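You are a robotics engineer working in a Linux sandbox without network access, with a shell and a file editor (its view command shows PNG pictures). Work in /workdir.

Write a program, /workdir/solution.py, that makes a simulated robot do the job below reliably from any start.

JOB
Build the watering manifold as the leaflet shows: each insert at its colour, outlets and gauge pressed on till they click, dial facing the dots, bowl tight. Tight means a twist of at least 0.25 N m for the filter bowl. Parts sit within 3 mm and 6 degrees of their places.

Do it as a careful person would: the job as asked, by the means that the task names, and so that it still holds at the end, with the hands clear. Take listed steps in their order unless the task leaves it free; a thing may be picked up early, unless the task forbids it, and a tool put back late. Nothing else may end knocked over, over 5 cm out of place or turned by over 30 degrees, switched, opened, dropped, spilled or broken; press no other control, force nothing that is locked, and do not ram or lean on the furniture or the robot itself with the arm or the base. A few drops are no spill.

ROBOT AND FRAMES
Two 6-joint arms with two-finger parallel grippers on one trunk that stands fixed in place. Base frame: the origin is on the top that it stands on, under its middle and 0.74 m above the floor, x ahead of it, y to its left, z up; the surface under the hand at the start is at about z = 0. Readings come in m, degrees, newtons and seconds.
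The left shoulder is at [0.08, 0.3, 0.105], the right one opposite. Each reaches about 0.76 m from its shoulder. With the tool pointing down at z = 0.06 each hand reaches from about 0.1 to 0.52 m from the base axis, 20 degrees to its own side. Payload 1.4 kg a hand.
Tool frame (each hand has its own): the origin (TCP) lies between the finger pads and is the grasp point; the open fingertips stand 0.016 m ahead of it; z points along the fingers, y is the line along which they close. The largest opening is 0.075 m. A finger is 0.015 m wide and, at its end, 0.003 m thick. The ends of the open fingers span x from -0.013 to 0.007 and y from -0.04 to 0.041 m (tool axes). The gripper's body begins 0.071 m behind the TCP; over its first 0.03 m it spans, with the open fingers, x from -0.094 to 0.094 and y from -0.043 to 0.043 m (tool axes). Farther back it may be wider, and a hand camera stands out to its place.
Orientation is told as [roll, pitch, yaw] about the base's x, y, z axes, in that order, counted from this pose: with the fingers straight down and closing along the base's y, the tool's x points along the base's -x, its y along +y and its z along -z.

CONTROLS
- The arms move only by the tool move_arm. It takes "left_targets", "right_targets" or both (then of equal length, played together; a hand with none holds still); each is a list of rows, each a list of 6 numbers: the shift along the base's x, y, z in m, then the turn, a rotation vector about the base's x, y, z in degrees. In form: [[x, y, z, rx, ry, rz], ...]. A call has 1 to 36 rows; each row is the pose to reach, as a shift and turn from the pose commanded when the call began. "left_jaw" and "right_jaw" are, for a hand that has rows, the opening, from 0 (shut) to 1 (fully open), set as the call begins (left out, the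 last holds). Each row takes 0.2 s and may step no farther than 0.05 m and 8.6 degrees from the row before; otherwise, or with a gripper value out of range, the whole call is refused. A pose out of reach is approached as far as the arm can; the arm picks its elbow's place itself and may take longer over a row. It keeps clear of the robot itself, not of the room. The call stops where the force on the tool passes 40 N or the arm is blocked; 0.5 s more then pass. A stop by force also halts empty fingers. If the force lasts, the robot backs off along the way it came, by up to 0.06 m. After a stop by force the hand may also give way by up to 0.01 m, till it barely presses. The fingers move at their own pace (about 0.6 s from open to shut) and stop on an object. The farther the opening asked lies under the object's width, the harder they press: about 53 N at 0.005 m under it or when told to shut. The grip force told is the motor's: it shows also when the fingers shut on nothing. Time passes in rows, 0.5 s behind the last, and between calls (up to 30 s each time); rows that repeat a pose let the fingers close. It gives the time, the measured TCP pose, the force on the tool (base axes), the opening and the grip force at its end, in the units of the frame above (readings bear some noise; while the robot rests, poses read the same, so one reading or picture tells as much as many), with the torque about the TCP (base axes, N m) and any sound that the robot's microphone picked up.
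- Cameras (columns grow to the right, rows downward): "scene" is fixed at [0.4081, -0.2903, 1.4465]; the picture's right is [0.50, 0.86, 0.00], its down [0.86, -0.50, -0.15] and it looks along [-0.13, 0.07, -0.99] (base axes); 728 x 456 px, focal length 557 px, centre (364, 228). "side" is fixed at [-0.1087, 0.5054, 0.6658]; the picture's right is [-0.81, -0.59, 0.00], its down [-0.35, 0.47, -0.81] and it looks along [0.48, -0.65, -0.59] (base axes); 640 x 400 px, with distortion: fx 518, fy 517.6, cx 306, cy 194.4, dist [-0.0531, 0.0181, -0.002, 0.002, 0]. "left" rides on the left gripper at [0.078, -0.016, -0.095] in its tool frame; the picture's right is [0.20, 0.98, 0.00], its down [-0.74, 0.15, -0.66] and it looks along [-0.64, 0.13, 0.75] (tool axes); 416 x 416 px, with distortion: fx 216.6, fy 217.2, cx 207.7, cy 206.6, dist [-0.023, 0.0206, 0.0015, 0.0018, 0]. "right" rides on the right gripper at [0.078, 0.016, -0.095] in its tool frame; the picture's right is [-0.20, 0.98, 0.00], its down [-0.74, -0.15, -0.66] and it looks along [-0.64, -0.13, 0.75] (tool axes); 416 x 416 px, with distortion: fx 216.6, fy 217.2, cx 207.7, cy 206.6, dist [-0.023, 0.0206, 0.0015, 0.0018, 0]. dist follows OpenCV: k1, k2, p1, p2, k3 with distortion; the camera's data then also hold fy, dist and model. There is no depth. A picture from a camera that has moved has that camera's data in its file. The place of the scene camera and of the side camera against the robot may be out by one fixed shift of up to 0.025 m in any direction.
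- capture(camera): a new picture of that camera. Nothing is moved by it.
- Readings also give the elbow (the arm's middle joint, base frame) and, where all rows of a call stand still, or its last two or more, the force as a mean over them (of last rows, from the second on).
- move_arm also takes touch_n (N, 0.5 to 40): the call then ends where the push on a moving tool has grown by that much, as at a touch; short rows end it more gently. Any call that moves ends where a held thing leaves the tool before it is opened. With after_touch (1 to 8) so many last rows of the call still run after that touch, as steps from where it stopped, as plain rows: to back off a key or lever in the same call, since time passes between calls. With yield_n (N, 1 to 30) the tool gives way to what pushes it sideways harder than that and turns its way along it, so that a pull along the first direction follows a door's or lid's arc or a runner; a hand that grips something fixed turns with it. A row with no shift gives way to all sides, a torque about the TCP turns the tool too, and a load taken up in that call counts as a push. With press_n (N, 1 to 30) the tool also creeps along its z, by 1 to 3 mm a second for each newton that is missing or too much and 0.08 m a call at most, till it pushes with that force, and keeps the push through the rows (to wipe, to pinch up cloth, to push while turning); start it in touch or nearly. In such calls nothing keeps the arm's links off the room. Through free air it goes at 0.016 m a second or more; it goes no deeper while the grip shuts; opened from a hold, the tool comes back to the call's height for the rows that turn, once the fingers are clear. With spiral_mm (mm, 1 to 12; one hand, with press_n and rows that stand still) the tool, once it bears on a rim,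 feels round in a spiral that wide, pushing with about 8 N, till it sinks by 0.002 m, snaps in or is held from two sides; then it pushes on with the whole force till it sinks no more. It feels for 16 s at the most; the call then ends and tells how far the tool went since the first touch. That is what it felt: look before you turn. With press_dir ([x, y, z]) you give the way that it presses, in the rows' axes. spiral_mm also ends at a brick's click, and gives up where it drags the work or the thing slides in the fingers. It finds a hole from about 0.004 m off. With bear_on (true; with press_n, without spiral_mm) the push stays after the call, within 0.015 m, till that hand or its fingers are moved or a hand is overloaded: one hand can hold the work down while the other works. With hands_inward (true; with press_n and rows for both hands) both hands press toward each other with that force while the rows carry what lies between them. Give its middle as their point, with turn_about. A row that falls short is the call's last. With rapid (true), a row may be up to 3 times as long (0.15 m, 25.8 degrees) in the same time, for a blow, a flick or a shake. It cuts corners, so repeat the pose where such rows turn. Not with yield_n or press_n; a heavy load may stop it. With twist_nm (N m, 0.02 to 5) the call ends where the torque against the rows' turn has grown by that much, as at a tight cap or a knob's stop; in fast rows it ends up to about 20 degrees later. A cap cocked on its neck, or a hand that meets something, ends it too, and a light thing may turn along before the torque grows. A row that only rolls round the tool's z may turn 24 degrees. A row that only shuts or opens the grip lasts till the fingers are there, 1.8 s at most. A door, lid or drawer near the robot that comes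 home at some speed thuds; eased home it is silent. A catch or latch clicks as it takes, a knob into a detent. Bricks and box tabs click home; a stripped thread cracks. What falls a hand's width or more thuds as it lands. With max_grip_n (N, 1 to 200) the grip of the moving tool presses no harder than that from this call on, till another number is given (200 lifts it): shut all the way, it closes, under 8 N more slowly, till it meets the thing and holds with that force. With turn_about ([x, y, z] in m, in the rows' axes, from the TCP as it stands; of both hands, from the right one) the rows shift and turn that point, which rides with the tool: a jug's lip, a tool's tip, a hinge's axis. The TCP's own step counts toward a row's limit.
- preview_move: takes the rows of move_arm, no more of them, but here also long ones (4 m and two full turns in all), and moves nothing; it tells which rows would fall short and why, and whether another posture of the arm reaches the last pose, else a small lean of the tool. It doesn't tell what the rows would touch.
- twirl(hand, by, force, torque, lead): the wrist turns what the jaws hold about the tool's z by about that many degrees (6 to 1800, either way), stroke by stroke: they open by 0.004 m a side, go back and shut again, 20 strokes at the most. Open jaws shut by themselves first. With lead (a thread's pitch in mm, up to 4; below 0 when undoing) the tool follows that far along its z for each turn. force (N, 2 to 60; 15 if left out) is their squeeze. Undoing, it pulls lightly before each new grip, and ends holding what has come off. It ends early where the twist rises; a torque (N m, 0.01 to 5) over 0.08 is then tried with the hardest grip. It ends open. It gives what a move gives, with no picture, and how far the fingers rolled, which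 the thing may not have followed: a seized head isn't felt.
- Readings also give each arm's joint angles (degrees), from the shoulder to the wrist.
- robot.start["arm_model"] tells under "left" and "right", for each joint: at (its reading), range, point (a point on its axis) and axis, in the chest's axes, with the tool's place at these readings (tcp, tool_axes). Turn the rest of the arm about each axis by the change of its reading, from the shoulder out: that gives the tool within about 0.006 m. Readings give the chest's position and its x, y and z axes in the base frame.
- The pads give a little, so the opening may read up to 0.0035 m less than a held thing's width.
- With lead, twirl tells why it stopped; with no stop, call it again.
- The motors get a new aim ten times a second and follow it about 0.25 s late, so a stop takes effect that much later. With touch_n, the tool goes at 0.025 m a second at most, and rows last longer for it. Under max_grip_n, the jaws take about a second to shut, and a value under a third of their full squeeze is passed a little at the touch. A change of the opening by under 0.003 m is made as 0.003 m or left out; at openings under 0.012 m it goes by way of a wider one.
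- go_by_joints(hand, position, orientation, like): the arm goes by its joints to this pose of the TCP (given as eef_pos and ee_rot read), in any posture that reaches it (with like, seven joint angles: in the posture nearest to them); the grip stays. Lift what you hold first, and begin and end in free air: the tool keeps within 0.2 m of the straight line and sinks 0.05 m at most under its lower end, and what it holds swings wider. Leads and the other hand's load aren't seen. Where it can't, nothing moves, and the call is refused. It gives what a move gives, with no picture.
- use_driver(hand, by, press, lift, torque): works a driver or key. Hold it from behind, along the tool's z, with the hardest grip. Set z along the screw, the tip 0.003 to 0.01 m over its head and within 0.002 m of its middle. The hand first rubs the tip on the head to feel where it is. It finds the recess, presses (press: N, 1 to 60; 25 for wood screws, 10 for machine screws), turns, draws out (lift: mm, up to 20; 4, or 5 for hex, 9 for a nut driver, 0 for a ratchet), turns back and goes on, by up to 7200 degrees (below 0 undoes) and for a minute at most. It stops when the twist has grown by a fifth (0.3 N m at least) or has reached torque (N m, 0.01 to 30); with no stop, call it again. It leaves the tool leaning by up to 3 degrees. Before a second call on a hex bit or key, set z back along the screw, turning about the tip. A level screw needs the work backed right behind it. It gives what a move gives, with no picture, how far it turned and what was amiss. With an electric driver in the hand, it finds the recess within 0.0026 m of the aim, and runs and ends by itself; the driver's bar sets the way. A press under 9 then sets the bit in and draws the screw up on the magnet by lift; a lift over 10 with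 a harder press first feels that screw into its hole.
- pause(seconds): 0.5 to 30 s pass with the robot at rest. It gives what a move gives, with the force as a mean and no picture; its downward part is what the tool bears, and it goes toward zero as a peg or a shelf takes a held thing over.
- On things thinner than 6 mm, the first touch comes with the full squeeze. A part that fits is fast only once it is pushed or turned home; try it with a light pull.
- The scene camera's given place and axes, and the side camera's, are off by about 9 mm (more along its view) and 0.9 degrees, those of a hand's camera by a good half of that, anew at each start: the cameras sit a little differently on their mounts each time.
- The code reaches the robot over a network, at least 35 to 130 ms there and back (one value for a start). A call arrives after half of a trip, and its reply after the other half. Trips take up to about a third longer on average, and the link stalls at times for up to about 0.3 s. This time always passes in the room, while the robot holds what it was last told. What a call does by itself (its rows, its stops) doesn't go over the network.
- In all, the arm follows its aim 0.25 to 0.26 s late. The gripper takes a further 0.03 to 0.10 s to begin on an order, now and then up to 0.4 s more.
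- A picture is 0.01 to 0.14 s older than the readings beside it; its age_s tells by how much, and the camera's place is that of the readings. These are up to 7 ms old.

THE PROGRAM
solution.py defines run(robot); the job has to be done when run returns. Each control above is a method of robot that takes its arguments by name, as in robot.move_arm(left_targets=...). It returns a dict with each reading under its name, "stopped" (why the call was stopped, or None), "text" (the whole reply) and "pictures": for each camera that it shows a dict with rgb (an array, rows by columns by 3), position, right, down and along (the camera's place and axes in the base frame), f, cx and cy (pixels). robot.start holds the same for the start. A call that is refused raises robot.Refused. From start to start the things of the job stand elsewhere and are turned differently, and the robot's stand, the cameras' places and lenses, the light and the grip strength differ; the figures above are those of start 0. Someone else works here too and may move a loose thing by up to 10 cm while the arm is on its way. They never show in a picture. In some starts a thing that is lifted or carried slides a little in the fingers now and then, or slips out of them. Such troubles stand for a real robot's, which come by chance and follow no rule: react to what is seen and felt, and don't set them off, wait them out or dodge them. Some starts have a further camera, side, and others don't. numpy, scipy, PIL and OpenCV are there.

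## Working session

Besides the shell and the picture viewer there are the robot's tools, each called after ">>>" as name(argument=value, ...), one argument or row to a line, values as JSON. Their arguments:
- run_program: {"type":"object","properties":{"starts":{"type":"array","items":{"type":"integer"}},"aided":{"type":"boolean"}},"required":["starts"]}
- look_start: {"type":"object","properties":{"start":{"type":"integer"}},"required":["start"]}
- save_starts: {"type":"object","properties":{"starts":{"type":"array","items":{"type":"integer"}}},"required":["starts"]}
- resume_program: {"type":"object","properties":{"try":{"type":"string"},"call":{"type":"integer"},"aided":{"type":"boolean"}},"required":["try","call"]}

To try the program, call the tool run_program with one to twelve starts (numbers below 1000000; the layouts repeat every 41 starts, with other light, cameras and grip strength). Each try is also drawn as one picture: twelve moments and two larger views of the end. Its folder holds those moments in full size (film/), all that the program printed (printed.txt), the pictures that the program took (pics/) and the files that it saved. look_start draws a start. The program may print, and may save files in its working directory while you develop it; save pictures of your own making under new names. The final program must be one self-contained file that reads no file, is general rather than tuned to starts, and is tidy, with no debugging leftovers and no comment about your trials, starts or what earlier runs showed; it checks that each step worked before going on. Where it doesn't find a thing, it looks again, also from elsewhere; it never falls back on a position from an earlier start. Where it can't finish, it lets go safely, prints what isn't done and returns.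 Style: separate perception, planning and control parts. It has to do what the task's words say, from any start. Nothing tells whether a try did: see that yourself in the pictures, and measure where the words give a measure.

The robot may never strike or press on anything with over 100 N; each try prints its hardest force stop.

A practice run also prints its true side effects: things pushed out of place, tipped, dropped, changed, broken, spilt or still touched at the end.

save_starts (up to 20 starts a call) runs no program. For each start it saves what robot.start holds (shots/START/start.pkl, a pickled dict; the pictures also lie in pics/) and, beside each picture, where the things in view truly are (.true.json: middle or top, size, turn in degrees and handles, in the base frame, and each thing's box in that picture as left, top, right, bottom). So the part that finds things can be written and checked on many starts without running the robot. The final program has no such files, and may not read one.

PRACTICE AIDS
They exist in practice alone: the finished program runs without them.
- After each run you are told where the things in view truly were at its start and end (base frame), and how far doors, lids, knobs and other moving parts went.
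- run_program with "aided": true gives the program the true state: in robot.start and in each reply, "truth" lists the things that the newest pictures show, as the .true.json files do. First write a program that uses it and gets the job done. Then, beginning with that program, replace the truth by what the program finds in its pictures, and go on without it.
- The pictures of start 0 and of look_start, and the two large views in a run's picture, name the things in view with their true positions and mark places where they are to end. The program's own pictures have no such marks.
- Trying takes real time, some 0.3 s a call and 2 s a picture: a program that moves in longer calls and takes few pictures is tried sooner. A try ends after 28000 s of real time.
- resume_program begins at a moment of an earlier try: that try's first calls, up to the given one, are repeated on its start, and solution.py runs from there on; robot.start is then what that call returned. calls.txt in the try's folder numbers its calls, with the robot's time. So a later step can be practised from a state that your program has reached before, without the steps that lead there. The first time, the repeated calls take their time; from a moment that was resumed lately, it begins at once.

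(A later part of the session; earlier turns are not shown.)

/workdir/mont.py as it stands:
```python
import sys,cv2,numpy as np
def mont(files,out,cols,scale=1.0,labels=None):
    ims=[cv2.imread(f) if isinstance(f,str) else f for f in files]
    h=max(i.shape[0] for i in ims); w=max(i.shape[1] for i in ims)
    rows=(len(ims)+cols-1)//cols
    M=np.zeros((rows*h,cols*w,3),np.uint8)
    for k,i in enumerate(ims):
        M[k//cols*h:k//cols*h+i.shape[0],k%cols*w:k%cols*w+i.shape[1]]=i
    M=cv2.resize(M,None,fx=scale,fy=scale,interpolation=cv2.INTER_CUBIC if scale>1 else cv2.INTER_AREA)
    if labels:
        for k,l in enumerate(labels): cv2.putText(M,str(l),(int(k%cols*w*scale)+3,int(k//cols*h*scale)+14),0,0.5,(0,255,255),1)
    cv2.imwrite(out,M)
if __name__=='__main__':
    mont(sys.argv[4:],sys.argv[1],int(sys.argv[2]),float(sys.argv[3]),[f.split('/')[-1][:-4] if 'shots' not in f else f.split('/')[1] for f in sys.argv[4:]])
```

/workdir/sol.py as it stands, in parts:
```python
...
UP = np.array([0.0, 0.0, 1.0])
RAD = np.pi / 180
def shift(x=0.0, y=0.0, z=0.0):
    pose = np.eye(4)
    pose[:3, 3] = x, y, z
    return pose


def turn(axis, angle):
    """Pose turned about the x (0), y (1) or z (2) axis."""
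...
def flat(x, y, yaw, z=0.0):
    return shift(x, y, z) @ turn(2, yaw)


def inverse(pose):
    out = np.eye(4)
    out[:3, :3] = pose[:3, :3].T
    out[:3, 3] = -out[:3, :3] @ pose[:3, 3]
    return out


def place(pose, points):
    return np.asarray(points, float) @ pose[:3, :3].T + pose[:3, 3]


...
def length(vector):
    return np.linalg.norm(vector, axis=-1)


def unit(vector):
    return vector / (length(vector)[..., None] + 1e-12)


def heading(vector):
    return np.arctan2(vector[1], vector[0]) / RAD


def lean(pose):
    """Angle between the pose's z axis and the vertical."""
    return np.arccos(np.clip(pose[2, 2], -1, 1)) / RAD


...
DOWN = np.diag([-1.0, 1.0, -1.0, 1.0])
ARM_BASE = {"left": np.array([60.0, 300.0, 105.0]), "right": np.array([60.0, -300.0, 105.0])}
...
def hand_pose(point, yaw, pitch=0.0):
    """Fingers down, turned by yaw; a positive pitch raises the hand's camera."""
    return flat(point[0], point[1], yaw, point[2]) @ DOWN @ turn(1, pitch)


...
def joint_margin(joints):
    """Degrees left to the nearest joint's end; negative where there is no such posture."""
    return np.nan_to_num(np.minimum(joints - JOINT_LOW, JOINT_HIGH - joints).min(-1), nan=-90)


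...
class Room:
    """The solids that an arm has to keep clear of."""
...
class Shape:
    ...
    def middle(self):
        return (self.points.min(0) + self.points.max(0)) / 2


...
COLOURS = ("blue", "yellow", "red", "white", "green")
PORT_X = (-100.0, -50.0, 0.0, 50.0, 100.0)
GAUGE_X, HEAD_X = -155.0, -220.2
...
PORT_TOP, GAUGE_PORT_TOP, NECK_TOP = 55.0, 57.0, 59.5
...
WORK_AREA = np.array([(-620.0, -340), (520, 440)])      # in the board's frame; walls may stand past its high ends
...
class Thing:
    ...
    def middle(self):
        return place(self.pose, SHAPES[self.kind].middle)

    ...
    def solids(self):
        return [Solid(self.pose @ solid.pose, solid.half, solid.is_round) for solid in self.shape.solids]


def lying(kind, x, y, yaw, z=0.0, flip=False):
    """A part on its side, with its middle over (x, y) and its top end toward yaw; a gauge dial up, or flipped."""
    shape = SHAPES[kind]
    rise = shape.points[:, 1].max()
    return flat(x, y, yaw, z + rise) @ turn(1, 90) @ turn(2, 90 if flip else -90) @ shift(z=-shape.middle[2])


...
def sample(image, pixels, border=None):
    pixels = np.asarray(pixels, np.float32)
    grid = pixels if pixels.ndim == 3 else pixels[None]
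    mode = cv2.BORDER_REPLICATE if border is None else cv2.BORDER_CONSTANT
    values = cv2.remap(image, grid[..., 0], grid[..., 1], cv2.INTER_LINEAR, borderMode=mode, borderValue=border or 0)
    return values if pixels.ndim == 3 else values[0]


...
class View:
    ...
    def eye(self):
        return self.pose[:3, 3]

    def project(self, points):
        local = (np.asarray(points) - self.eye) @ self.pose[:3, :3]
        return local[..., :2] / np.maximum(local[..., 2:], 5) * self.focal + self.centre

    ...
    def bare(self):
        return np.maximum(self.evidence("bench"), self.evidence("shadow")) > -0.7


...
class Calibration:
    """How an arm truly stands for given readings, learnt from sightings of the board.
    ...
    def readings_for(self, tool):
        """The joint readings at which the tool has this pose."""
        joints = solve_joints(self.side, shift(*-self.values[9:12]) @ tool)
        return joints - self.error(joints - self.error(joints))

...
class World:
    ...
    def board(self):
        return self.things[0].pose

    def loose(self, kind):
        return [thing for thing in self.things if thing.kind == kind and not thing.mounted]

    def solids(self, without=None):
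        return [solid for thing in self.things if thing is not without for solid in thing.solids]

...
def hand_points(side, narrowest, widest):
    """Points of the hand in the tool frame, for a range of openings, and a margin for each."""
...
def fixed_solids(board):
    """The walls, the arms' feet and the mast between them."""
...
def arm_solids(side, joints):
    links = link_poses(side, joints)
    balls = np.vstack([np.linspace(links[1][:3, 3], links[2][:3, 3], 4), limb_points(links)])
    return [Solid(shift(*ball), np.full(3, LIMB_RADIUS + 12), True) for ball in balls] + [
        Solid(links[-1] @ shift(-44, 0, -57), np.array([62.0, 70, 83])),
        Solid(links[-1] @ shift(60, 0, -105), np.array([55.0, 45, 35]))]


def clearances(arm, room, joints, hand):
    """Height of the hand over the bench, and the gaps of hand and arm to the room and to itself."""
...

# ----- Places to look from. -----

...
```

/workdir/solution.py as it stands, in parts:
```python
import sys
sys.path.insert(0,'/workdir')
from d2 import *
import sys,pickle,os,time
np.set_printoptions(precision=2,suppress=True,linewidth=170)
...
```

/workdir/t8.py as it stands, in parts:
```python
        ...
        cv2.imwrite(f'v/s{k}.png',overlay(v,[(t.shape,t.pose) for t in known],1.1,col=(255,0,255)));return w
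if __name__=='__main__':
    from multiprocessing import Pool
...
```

```bash
cd /workdir; python3 - <<'EOF'
p='src/d_planning.py';s=open(p).read()
i=s.index('# ----- Places to look from.')
s=s[:i]+'''# ----- Places to look from and to wait at. -----

def aimed(arm, point, tools, distances):
    """Joints that put the point into the open part of the picture, and the lines of sight."""
    mount = arm.calibration.mount
    sights = tools[:, :3, :3] @ mount[:3, :3] @ unit(np.array([0.03, -0.36, 1]))
    tools[:, :3, 3] = point - sights * distances[:, None] - tools[:, :3, :3] @ mount[:3, 3]
    return arm.joints_for(tools), sights


def viewpoints(arm, room, point, hand, distances=(170, 210, 260, 330), slant=0.0, avoid=None):
    """Joint angles that show the point at about the slant from above, the handiest first."""
    radial = heading(point - ARM_BASE[arm.side])
    options = np.array(list(itertools.product(distances, range(-105, 106, 15), range(-65, 36, 10), (-25, 0, 25))))
    tools = np.array([hand_pose(point, radial + yaw, pitch) @ turn(0, roll) for _, yaw, pitch, roll in options])
    joints, sights = aimed(arm, point, tools, options[:, 0])
    cost = (options[:, 0] / 50 + np.abs(np.arccos(-sights[:, 2]) / RAD - slant) / 12
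            + length((joints - arm.joints) / 120) + np.abs(options[:, 3]) / 50)
    if avoid is not None:
        cost += 6 * np.exp(-length(sights - unit(point - avoid)) ** 2 / 0.25)
    reachable = np.flatnonzero(joint_margin(joints) > 3)
    for k in reachable[np.argsort(cost[reachable])]:
        height, gaps = clearances(arm, room, joints[k], hand)
        ray = point - np.outer(np.arange(30, options[k, 0], 8), sights[k])
        if height > 45 and gaps.min() > 20 and room.gaps(ray).min() > 6:
            yield joints[k]


def calibration_views(arm, room, board, hand, count=9):
    """Postures that show the board and differ much from one another, in the order of a short tour."""
    random = np.random.default_rng(1)
    points = place(board, random.uniform((-220, -10, 30), (80, -10, 30), (2500, 3)))
    tools = np.array([hand_pose(point, heading(point - ARM_BASE[arm.side]) + random.uniform(-100, 100),
                                random.uniform(-55, 35)) @ turn(0, random.uniform(-30, 30)) for point in points])
    joints, sights = aimed(arm, points, tools, random.uniform(170, 300, len(points)))
    options = []
    for posture in joints[(joint_margin(joints) > 5) & (sights[:, 2] < -0.5)]:
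        height, gaps = clearances(arm, room, posture, hand)
        if height > 85 and gaps.min() > 20:
            options.append(posture)
    if not options:
        return []
    options, weights = np.array(options), np.array([1.5, 1, 1, 1, 1.5, 0.6])
    plainest = np.argmin(np.abs(options[:, 4:]).sum(1) + np.abs(options[:, 1:4].sum(1) - 165))
    chosen = [options[plainest]]
    while len(chosen) < count:
        chosen.append(options[np.min([length((options - other) * weights) for other in chosen], axis=0).argmax()])
    tour = [chosen.pop(0)]
    while chosen:
        tour.append(chosen.pop(np.argmin(length(np.array(chosen) - tour[-1]))))
    return tour


def folded(swing):
    return np.array([swing, -35.0, 105, 80, 0, 0])


# ----- Where the parts go. -----

@dataclass(eq=False)
class Seat:
    """A part's place on the board: the height of its foot when it is home, and when it is just clear."""
    kind: str
    x: float
    home: float
    clear: float
    name: str

    def pose(self, board):
        return board @ shift(self.x, 0, self.home)


def leaflet_steps():
    steps = [Seat(colour, x, 43, PORT_TOP, f"{colour} insert") for colour, x in zip(COLOURS, PORT_X)]
    steps += [Seat("outlet", x, 42, 71, f"outlet at the {colour} dot") for colour, x in zip(COLOURS, PORT_X)]
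    return steps + [Seat("ring", HEAD_X, 42, NECK_TOP, "seal ring"),
                    Seat("screen", HEAD_X, 43, NECK_TOP, "filter screen"),
                    Seat("bowl", HEAD_X, 55, 115, "filter bowl"),
                    Seat("gauge", GAUGE_X, 44, GAUGE_PORT_TOP, "gauge")]


@dataclass(eq=False)
class Station:
    """A way for a part to rest. Any of the poses will do; the hand comes and goes from rise mm above."""
    poses: np.ndarray
    rise: float = 25.0
    cost: float = 0.0
    seat: Seat = None


def spins(kind, pose):
    """The poses that look the same as this one."""
    return np.array([pose @ turn(2, angle) for angle in ([0] if kind == "gauge" else range(0, 360, 15))])


def free_spots(world, room, count=7):
    """Points of the bench with bare room around them, spread over where the arms reach well."""
    grid = np.dstack(np.meshgrid(np.arange(90.0, 560, 20), np.arange(-640.0, 400, 20), 0)).reshape(-1, 3)
    reach = np.min([length((grid - base)[:, :2]) for base in ARM_BASE.values()], axis=0)
    local = place(inverse(world.board), grid)[:, :2]
    inside = ((local > WORK_AREA[0] + 80) & (local < WORK_AREA[1] - 80)).all(1)
    grid = grid[inside & (reach > 170) & (reach < 450)]
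    free = np.array([room.gaps(point[None] + 10 * UP, enough=110).min() for point in grid])
    view = world.overview
    cluttered = cv2.blur((~view.bare() * view.open).astype(np.float32), (25, 25))
    keep = (free > 62) & (sample(cluttered, view.project(grid)) < 0.05)
    grid, merit, spots = grid[keep], free[keep] - 0.05 * length(grid[keep] - world.board[:3, 3]), []
    while len(grid) and len(spots) < count:
        spots.append(grid[merit.argmax()])
        far = length(grid - spots[-1]) > 105
        grid, merit = grid[far], merit[far]
    return spots


def resting_stations(kind, world, spots, lying_too):
    """Where a part can be put down in order to take it again in another way."""
    stations = []
    for x, y, _ in spots:
        if kind != "gauge":
            stations.append(Station(spins(kind, flat(x, y, 0)), cost=1.5))
        if lying_too and kind not in ("ring", "screen"):
            stations += [Station(spins(kind, lying(kind, x, y, yaw, 0, flip)), cost=2.0)
                         for yaw in range(0, 360, 30) for flip in range(1 + (kind == "gauge"))]
    if kind == "gauge":
        stations += [Station(spins(kind, world.board @ flat(GAUGE_X, 0, yaw, 47)), cost=2.0)
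                     for yaw in range(20, 360, 20)]
    return stations


# ----- Grasps, and chains of them that bring a part to its place. -----

@dataclass(eq=False)
class Grasp:
    """hold is the part's pose in the tool frame."""
    hold: np.ndarray
    width: float
    opening: float
    cost: float = 0.0

    @property
    def tilt(self):
        """Of the hand against the part's axis; positive if that raises the camera."""
        return np.arctan2(self.hold[0, 2], -self.hold[2, 2]) / RAD


TIP, PAD, DEEP, DEEPEST = (1, 12.5), (-1, 10), (-5, 0), (-9, -14)
TILTS = (0, -12, -24, -34, -42, -50, -58, 12, 24, 34, 40, 46, 54, -70, -90, -110, 70, 90, 110)
# For each part: width, turn about its axis, and where on the axis which spot of the pads goes.
GRIPS = {
    **dict.fromkeys(COLOURS, [(17, 0, 20, PAD), (17, 0, 21, TIP), (17, 0, 24, TIP)]),
    "outlet": [(30, 0, 26, PAD), (30, 0, 30, PAD), (30, 0, 22, DEEP)],
    "ring": [(56, 0, 4.5, (0, 13)), (56, 0, 5.5, (3, 14.5))],
    "screen": [(24, 0, 56, PAD), (24, 0, 42, PAD)],
    "bowl": [(49, 0, 52, PAD), (49, 0, 50, DEEP), (49, 0, 45, DEEPEST)],
    "gauge": [(20, spin, 45, PAD) for spin in (0, 180)]
             + [(44, spin, 45, pad) for spin in (90, -90) for pad in (PAD, TIP)],
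}


@functools.lru_cache(maxsize=None)
def grasps_for(kind):
    grasps = []
    for rank, (width, spin, height, (x, z)) in enumerate(GRIPS[kind]):
        for tilt, (slack, extra) in itertools.product(TILTS, ((13, 0), (7, 0.8))):
            tool = flat(0, 0, spin, height) @ DOWN @ turn(1, tilt) @ shift(-x, 0, -z)
            grasps.append(Grasp(inverse(tool), width, width + slack, extra + 0.1 * rank))
    return grasps


@dataclass
class Transfer:
    """One pick and one put, each as the pose of the tool, and the cost of the chain that it begins."""
    arm: object
    grasp: Grasp
    pick: np.ndarray
    put: np.ndarray
    station: Station
    cost: float


def posture_costs(arm, station, grasps):
    """For each grasp and pose of a station: the tool's pose, the joints and how awkward they are."""
    tools = station.poses[None] @ np.array([inverse(grasp.hold) for grasp in grasps])[:, None]
    joints = arm.joints_for(tools)
    margin = np.minimum(joint_margin(joints), joint_margin(arm.joints_for(shift(z=station.rise) @ tools)))
    cost = 1.5 * np.exp(-margin / 4) + np.abs(joints[..., 5]) / 400 + 3 * np.abs(tools[..., 2, 1])
    if station.seat is not None:
        tilts = np.array([[grasp.tilt] for grasp in grasps])
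        cost = cost + np.abs(tilts) / 60 + np.maximum(-tilts - 20, 0) / 25
    possible = (margin > 1.5) & (tools[..., 2, 2] < -0.4) & (np.abs(tools[..., 2, 1]) < 0.5)
    return tools, joints, np.where(possible, cost, np.inf)


def plan_transfer(kind, stations, arms, rooms, give=0.0, held=None):
    """The first transfer of the best chain from the first station to the last, or None.

    The chain is chosen by the cost of its postures; its clearances are then checked, and it
    is chosen anew until all its links have been checked. The hand may overlap things by give.
    If the part is held already, held is the arm and the grasp that the chain begins with.
    """
    grasps = grasps_for(kind) + ([held[1]] if held else [])
    holds = list(itertools.product(range(len(arms)), range(len(grasps))))
    postures = [[posture_costs(arm, station, grasps) for arm in arms] for station in stations]
    costs = np.array([np.concatenate([cost.min(1) for _, _, cost in row]) for row in postures])
    hold_costs = np.array([2 + arms[a].reluctance + grasps[g].cost for a, g in holds])
    rest_costs = np.array([station.cost for station in stations])
    checked = {}
    if held:
        first = holds.index((arms.index(held[0]), len(grasps) - 1))
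        costs[0] = np.inf
        costs[0, first], checked[0, first] = 0, None

    def check(node, hold):
        a, g = holds[hold]
        tools, joints, cost = (table[g] for table in postures[node][a])
        hand = hand_points(arms[a].side, grasps[g].width, grasps[g].opening)
        costs[node, hold], checked[node, hold] = np.inf, None
        for k in np.argsort(cost):
            if cost[k] >= costs[node, hold] - 0.1:
                break
            height, gaps = clearances(arms[a], rooms[a], joints[k], hand)
            total = cost[k] + np.exp(-gaps / 4).sum()
            if height > -0.3 - give / 3 and gaps.min() > -give and total < costs[node, hold]:
                costs[node, hold], checked[node, hold] = total, tools[k]

    while True:
        to_go = np.r_[np.full(len(stations) - 1, np.inf), 0]
        for _ in range(4):
            putting = costs + (to_go + rest_costs)[:, None]
            putting[0] = np.inf
            picking = costs + hold_costs + putting.min(0)
            to_go[:-1] = picking.min(1)[:-1]
        if np.isinf(to_go[0]):
            return None
        node, links = 0, []
        while node != len(stations) - 1 and len(links) < 10:
            hold = picking[node].argmin()
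            links += [(node, hold), (putting[:, hold].argmin(), hold)]
            node = links[-1][0]
        unchecked = [link for link in links if link not in checked]
        if not unchecked:
            a, g = holds[links[0][1]]
            transfer = Transfer(arms[a], grasps[g], checked[links[0]], checked[links[1]], stations[links[1][0]], to_go[0])
            transfer.chain = [(arms[holds[h][0]].side[0], round(grasps[holds[h][1]].tilt), round(lean(stations[n].poses[0]))) for n, h in links[1::2]]  #DBG
            return transfer
        for link in set(unchecked):
            check(*link)


def room_for(arm, arms, world, without=None):
    """What an arm has to keep clear of, with the other arm where it waits."""
    others = [solid for other in arms if other is not arm for solid in arm_solids(other.side, other.waiting)]
    return Room(fixed_solids(world.board) + others + world.solids(without))


def plan_part(part, seat, arms, world, held=None):
    """The next transfer on a part's way to its seat: straight there if that is handy, else by way of the bench."""
    rooms = [room_for(arm, arms, world, part) for arm in arms]
    first = Station(spins(part.kind, part.pose))
    last = Station(spins(part.kind, seat.pose(world.board)), seat.clear - seat.home + 8, seat=seat)
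    best = plan_transfer(part.kind, [first, last], arms, rooms, held=held)
    if best is not None and best.cost < 8:
        return best
    spots = free_spots(world, rooms[0])
    for lying_too, give, enough in ((False, 0, 12), (True, 0, np.inf), (True, 2, np.inf)):
        stations = [first, *resting_stations(part.kind, world, spots, lying_too), last]
        best = plan_transfer(part.kind, stations, arms, rooms, give, held)
        if best is not None and best.cost < enough:
            break
    return best
'''
open(p,'w').write(s)
EOF
cat > build.py <<'EOF'
import glob,sys,os
def source(final=False):
    s=''.join(open(f).read() for f in sorted(glob.glob('/workdir/src/*.py')))
    if final: s=''.join(l for l in s.splitlines(True) if not l.rstrip().endswith('#DBG'))
    return s.replace('#MAT\n',open('/workdir/materials.txt').read())
HOOKS='''
def trace(*a): pass
def shot(*a): pass
'''
if __name__=='__main__':
    open('/workdir/sol.py','w').write(source()+HOOKS)
    if len(sys.argv)>1:
        open('/workdir/solution.py','w').write(source(True) if sys.argv[1]=='final' else "import sys\nsys.path.insert(0,'/workdir')\nfrom d2 import *\n"+''.join(open('/workdir/'+f).read() for f in sys.argv[1:]))
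EOF
cat > t10.py <<'EOF'
# planner feasibility on truth-corrected worlds
from d2 import *
import sys
W=pickle.load(open('worlds.pkl','rb'))
class FArm:
    def __init__(s,side):
        s.side=side;s.calibration=Calibration(side,np.eye(4));s.reluctance=0 if side=='right' else 2.5;s.joints=s.waiting=folded(-30 if side=='right' else 0)
    def joints_for(s,T): return s.calibration.readings_for(T)
def one(k):
    w=W[k];arms=[FArm('right'),FArm('left')];out=[];t0=time.time()
    for seat in leaflet_steps():
        parts=w.loose(seat.kind)
        if parts:
            plans=[(plan_part(p,seat,arms,w),p) for p in parts[:1]];tr,p=min(plans,key=lambda x:x[0].cost if x[0] else 999)
            if tr is None or tr.cost>7 or len(tr.chain)>1: out.append('%s:%s'%(seat.kind,'NONE@%s'%p.middle.round() if tr is None else '%.0f '%tr.cost+'>'.join('%s%d%s'%(a,t,'_' if l>45 else '') for a,t,l in tr.chain)))
            w.things.remove(p)
        w.things.append(Thing(seat.kind,seat.pose(w.board),mounted=True))
    print(k,'%.0fs'%(time.time()-t0),' | '.join(out),flush=True)
if __name__=='__main__':
    from multiprocessing import Pool
    Pool(2).map(one,list(map(int,sys.argv[1:])) or range(41),1)
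EOF
python3 build.py; OMP_NUM_THREADS=1 python3 t10.py
```

```text
1 3s gauge:7 l46
0 9s outlet:NONE@[ 579. -499.   15.] | outlet:10 r70_>r40 | outlet:10 r-90_>r-58
2 10s outlet:9 r90_>r40 | outlet:10 r-70_>r40 | gauge:NONE@[ 418. -274.   10.]
4 8s outlet:11 r110_>r40 | gauge:14 r70_>r-58>r-24
3 15s yellow:9 r-110_>r46 | outlet:9 r110_>r40 | outlet:10 r70_>r40 | outlet:10 r90_>r-58 | gauge:14 r70_>r-58>r-24
5 4s gauge:NONE@[ 425. -111.   10.]
7 7s blue:9 r-110_>r46 | outlet:9 r-110_>r40 | gauge:14 r70_>r-58>r-24
6 8s outlet:8 r-90_>r40 | outlet:NONE@[ 640. -482.   15.] | outlet:10 r-90_>r-58 | gauge:14 r110_>r-58>r-24
8 1s 
9 7s red:9 r-110_>r46 | outlet:9 r-110_>r40 | bowl:7 r90_>r34 | gauge:9 r12>r-24
10 7s outlet:9 r-110_>r40 | outlet:10 r-110_>r-58 | bowl:9 r-90_>r34 | gauge:14 r-110_>r-58>r-24
11 4s bowl:8 l54 | gauge:NONE@[ 379. -246.   10.]
12 8s red:9 r70_>r46 | outlet:9 r-90_>r40 | outlet:7 r-58 | bowl:8 r-110_>r46 | gauge:14 r-110_>r-58>r-24
14 9s outlet:NONE@[707. -23.  15.] | outlet:10 r-110_>r40 | outlet:12 l-110_>r40 | outlet:10 r-110_>r40 | gauge:12 l54>r0
13 15s blue:NONE@[ 399. -364.    8.] | yellow:NONE@[ 396. -131.    8.] | outlet:10 r90_>r40 | gauge:NONE@[ 398. -178.   10.]
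15 6s outlet:9 r-110_>r40 | outlet:NONE@[ 576. -599.   15.] | gauge:15 r-90_>r-58>r-24
16 7s blue:13 r90_>r46 | outlet:NONE@[ 599. -538.   15.] | gauge:13 r70_>r-58>r-24
18 2s gauge:9 r-58>r-24
17 9s outlet:9 r-110_>r40 | outlet:10 r-90_>r-58 | outlet:7 r-58 | gauge:14 r-110_>r-58>r-24
19 10s outlet:NONE@[ 674. -493.   15.] | outlet:10 r70_>r-58 | gauge:14 r70_>r-58>r-24
20 9s outlet:9 r-90_>r40 | outlet:10 r70_>r-58 | bowl:7 r70_>r34 | gauge:8 r0>r-24
21 10s yellow:NONE@[ 396. -277.    8.] | outlet:9 r-110_>r40 | outlet:11 r110_>r-58 | gauge:9 r0>r-24
22 9s white:NONE@[ 776. -151.    8.] | outlet:10 r54_>r-58 | gauge:14 r-110_>r-58>r-24
23 10s outlet:8 r90_>r40 | outlet:11 r-90_>r-58 | outlet:8 r-90_>r40 | gauge:NONE@[415. -29.  10.]
24 14s blue:NONE@[ 411. -417.    8.] | outlet:10 r90_>r-58 | outlet:10 r110_>r-58 | gauge:8 r12>r-24
25 10s outlet:NONE@[ 550. -619.   15.] | outlet:10 r-110_>r-58 | outlet:9 r-90_>r40 | outlet:9 r-90_>r40 | gauge:14 r110_>r-58>r-24
26 5s outlet:8 r90_>r40
27 8s outlet:10 r-90_>r40 | outlet:10 r70_>r-58 | outlet:9 r-90_>r40
28 10s outlet:10 r-110_>r-58 | outlet:10 r70_>r-58 | gauge:15 r90_>r-58>r-24
29 5s green:9 r-110_>r46 | outlet:9 r-90_>r40 | gauge:8 r12>r-24
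31 4s gauge:NONE@[502. -18.  10.]
30 6s blue:12 r70_>r40 | gauge:10 r-58>r-24
33 9s outlet:9 r-110_>r40 | outlet:8 r-58 | outlet:10 r90_>r-58 | bowl:8 r90_>r34 | gauge:14 r-110_>r-58>r-24
32 11s outlet:8 r-110_>r40 | outlet:10 r-110_>r-58 | outlet:8 r90_>r40 | gauge:15 r110_>r-58>r-24
34 9s outlet:10 r-110_>r-58 | gauge:15 r70_>r-58>r-24
35 12s outlet:8 r-90_>r40 | outlet:10 r70_>r40 | outlet:10 r-110_>r-58 | gauge:14 r70_>r-58>r-24
36 12s outlet:10 r-110_>r40 | outlet:10 r-110_>r-58 | outlet:9 r90_>r40 | bowl:8 r90_>r34 | gauge:14 r-110_>r-58>r-24
37 14s white:NONE@[746. -56.  14.] | outlet:10 r70_>r40 | outlet:10 r-110_>r-58 | outlet:10 r-90_>r-58 | gauge:14 r-110_>r-58>r-24
38 13s outlet:10 r-110_>r40 | outlet:10 r70_>r40 | outlet:10 r-90_>r-58 | gauge:14 r70_>r-58>r-24
39 10s outlet:8 r-110_>r40 | outlet:10 r-90_>r-58 | outlet:10 r-90_>r40 | gauge:14 r70_>r-58>r-24
40 13s outlet:11 r-110_>r40 | outlet:10 r70_>r40 | outlet:12 r-90_>r-58 | gauge:14 r110_>r-58>r-24
```

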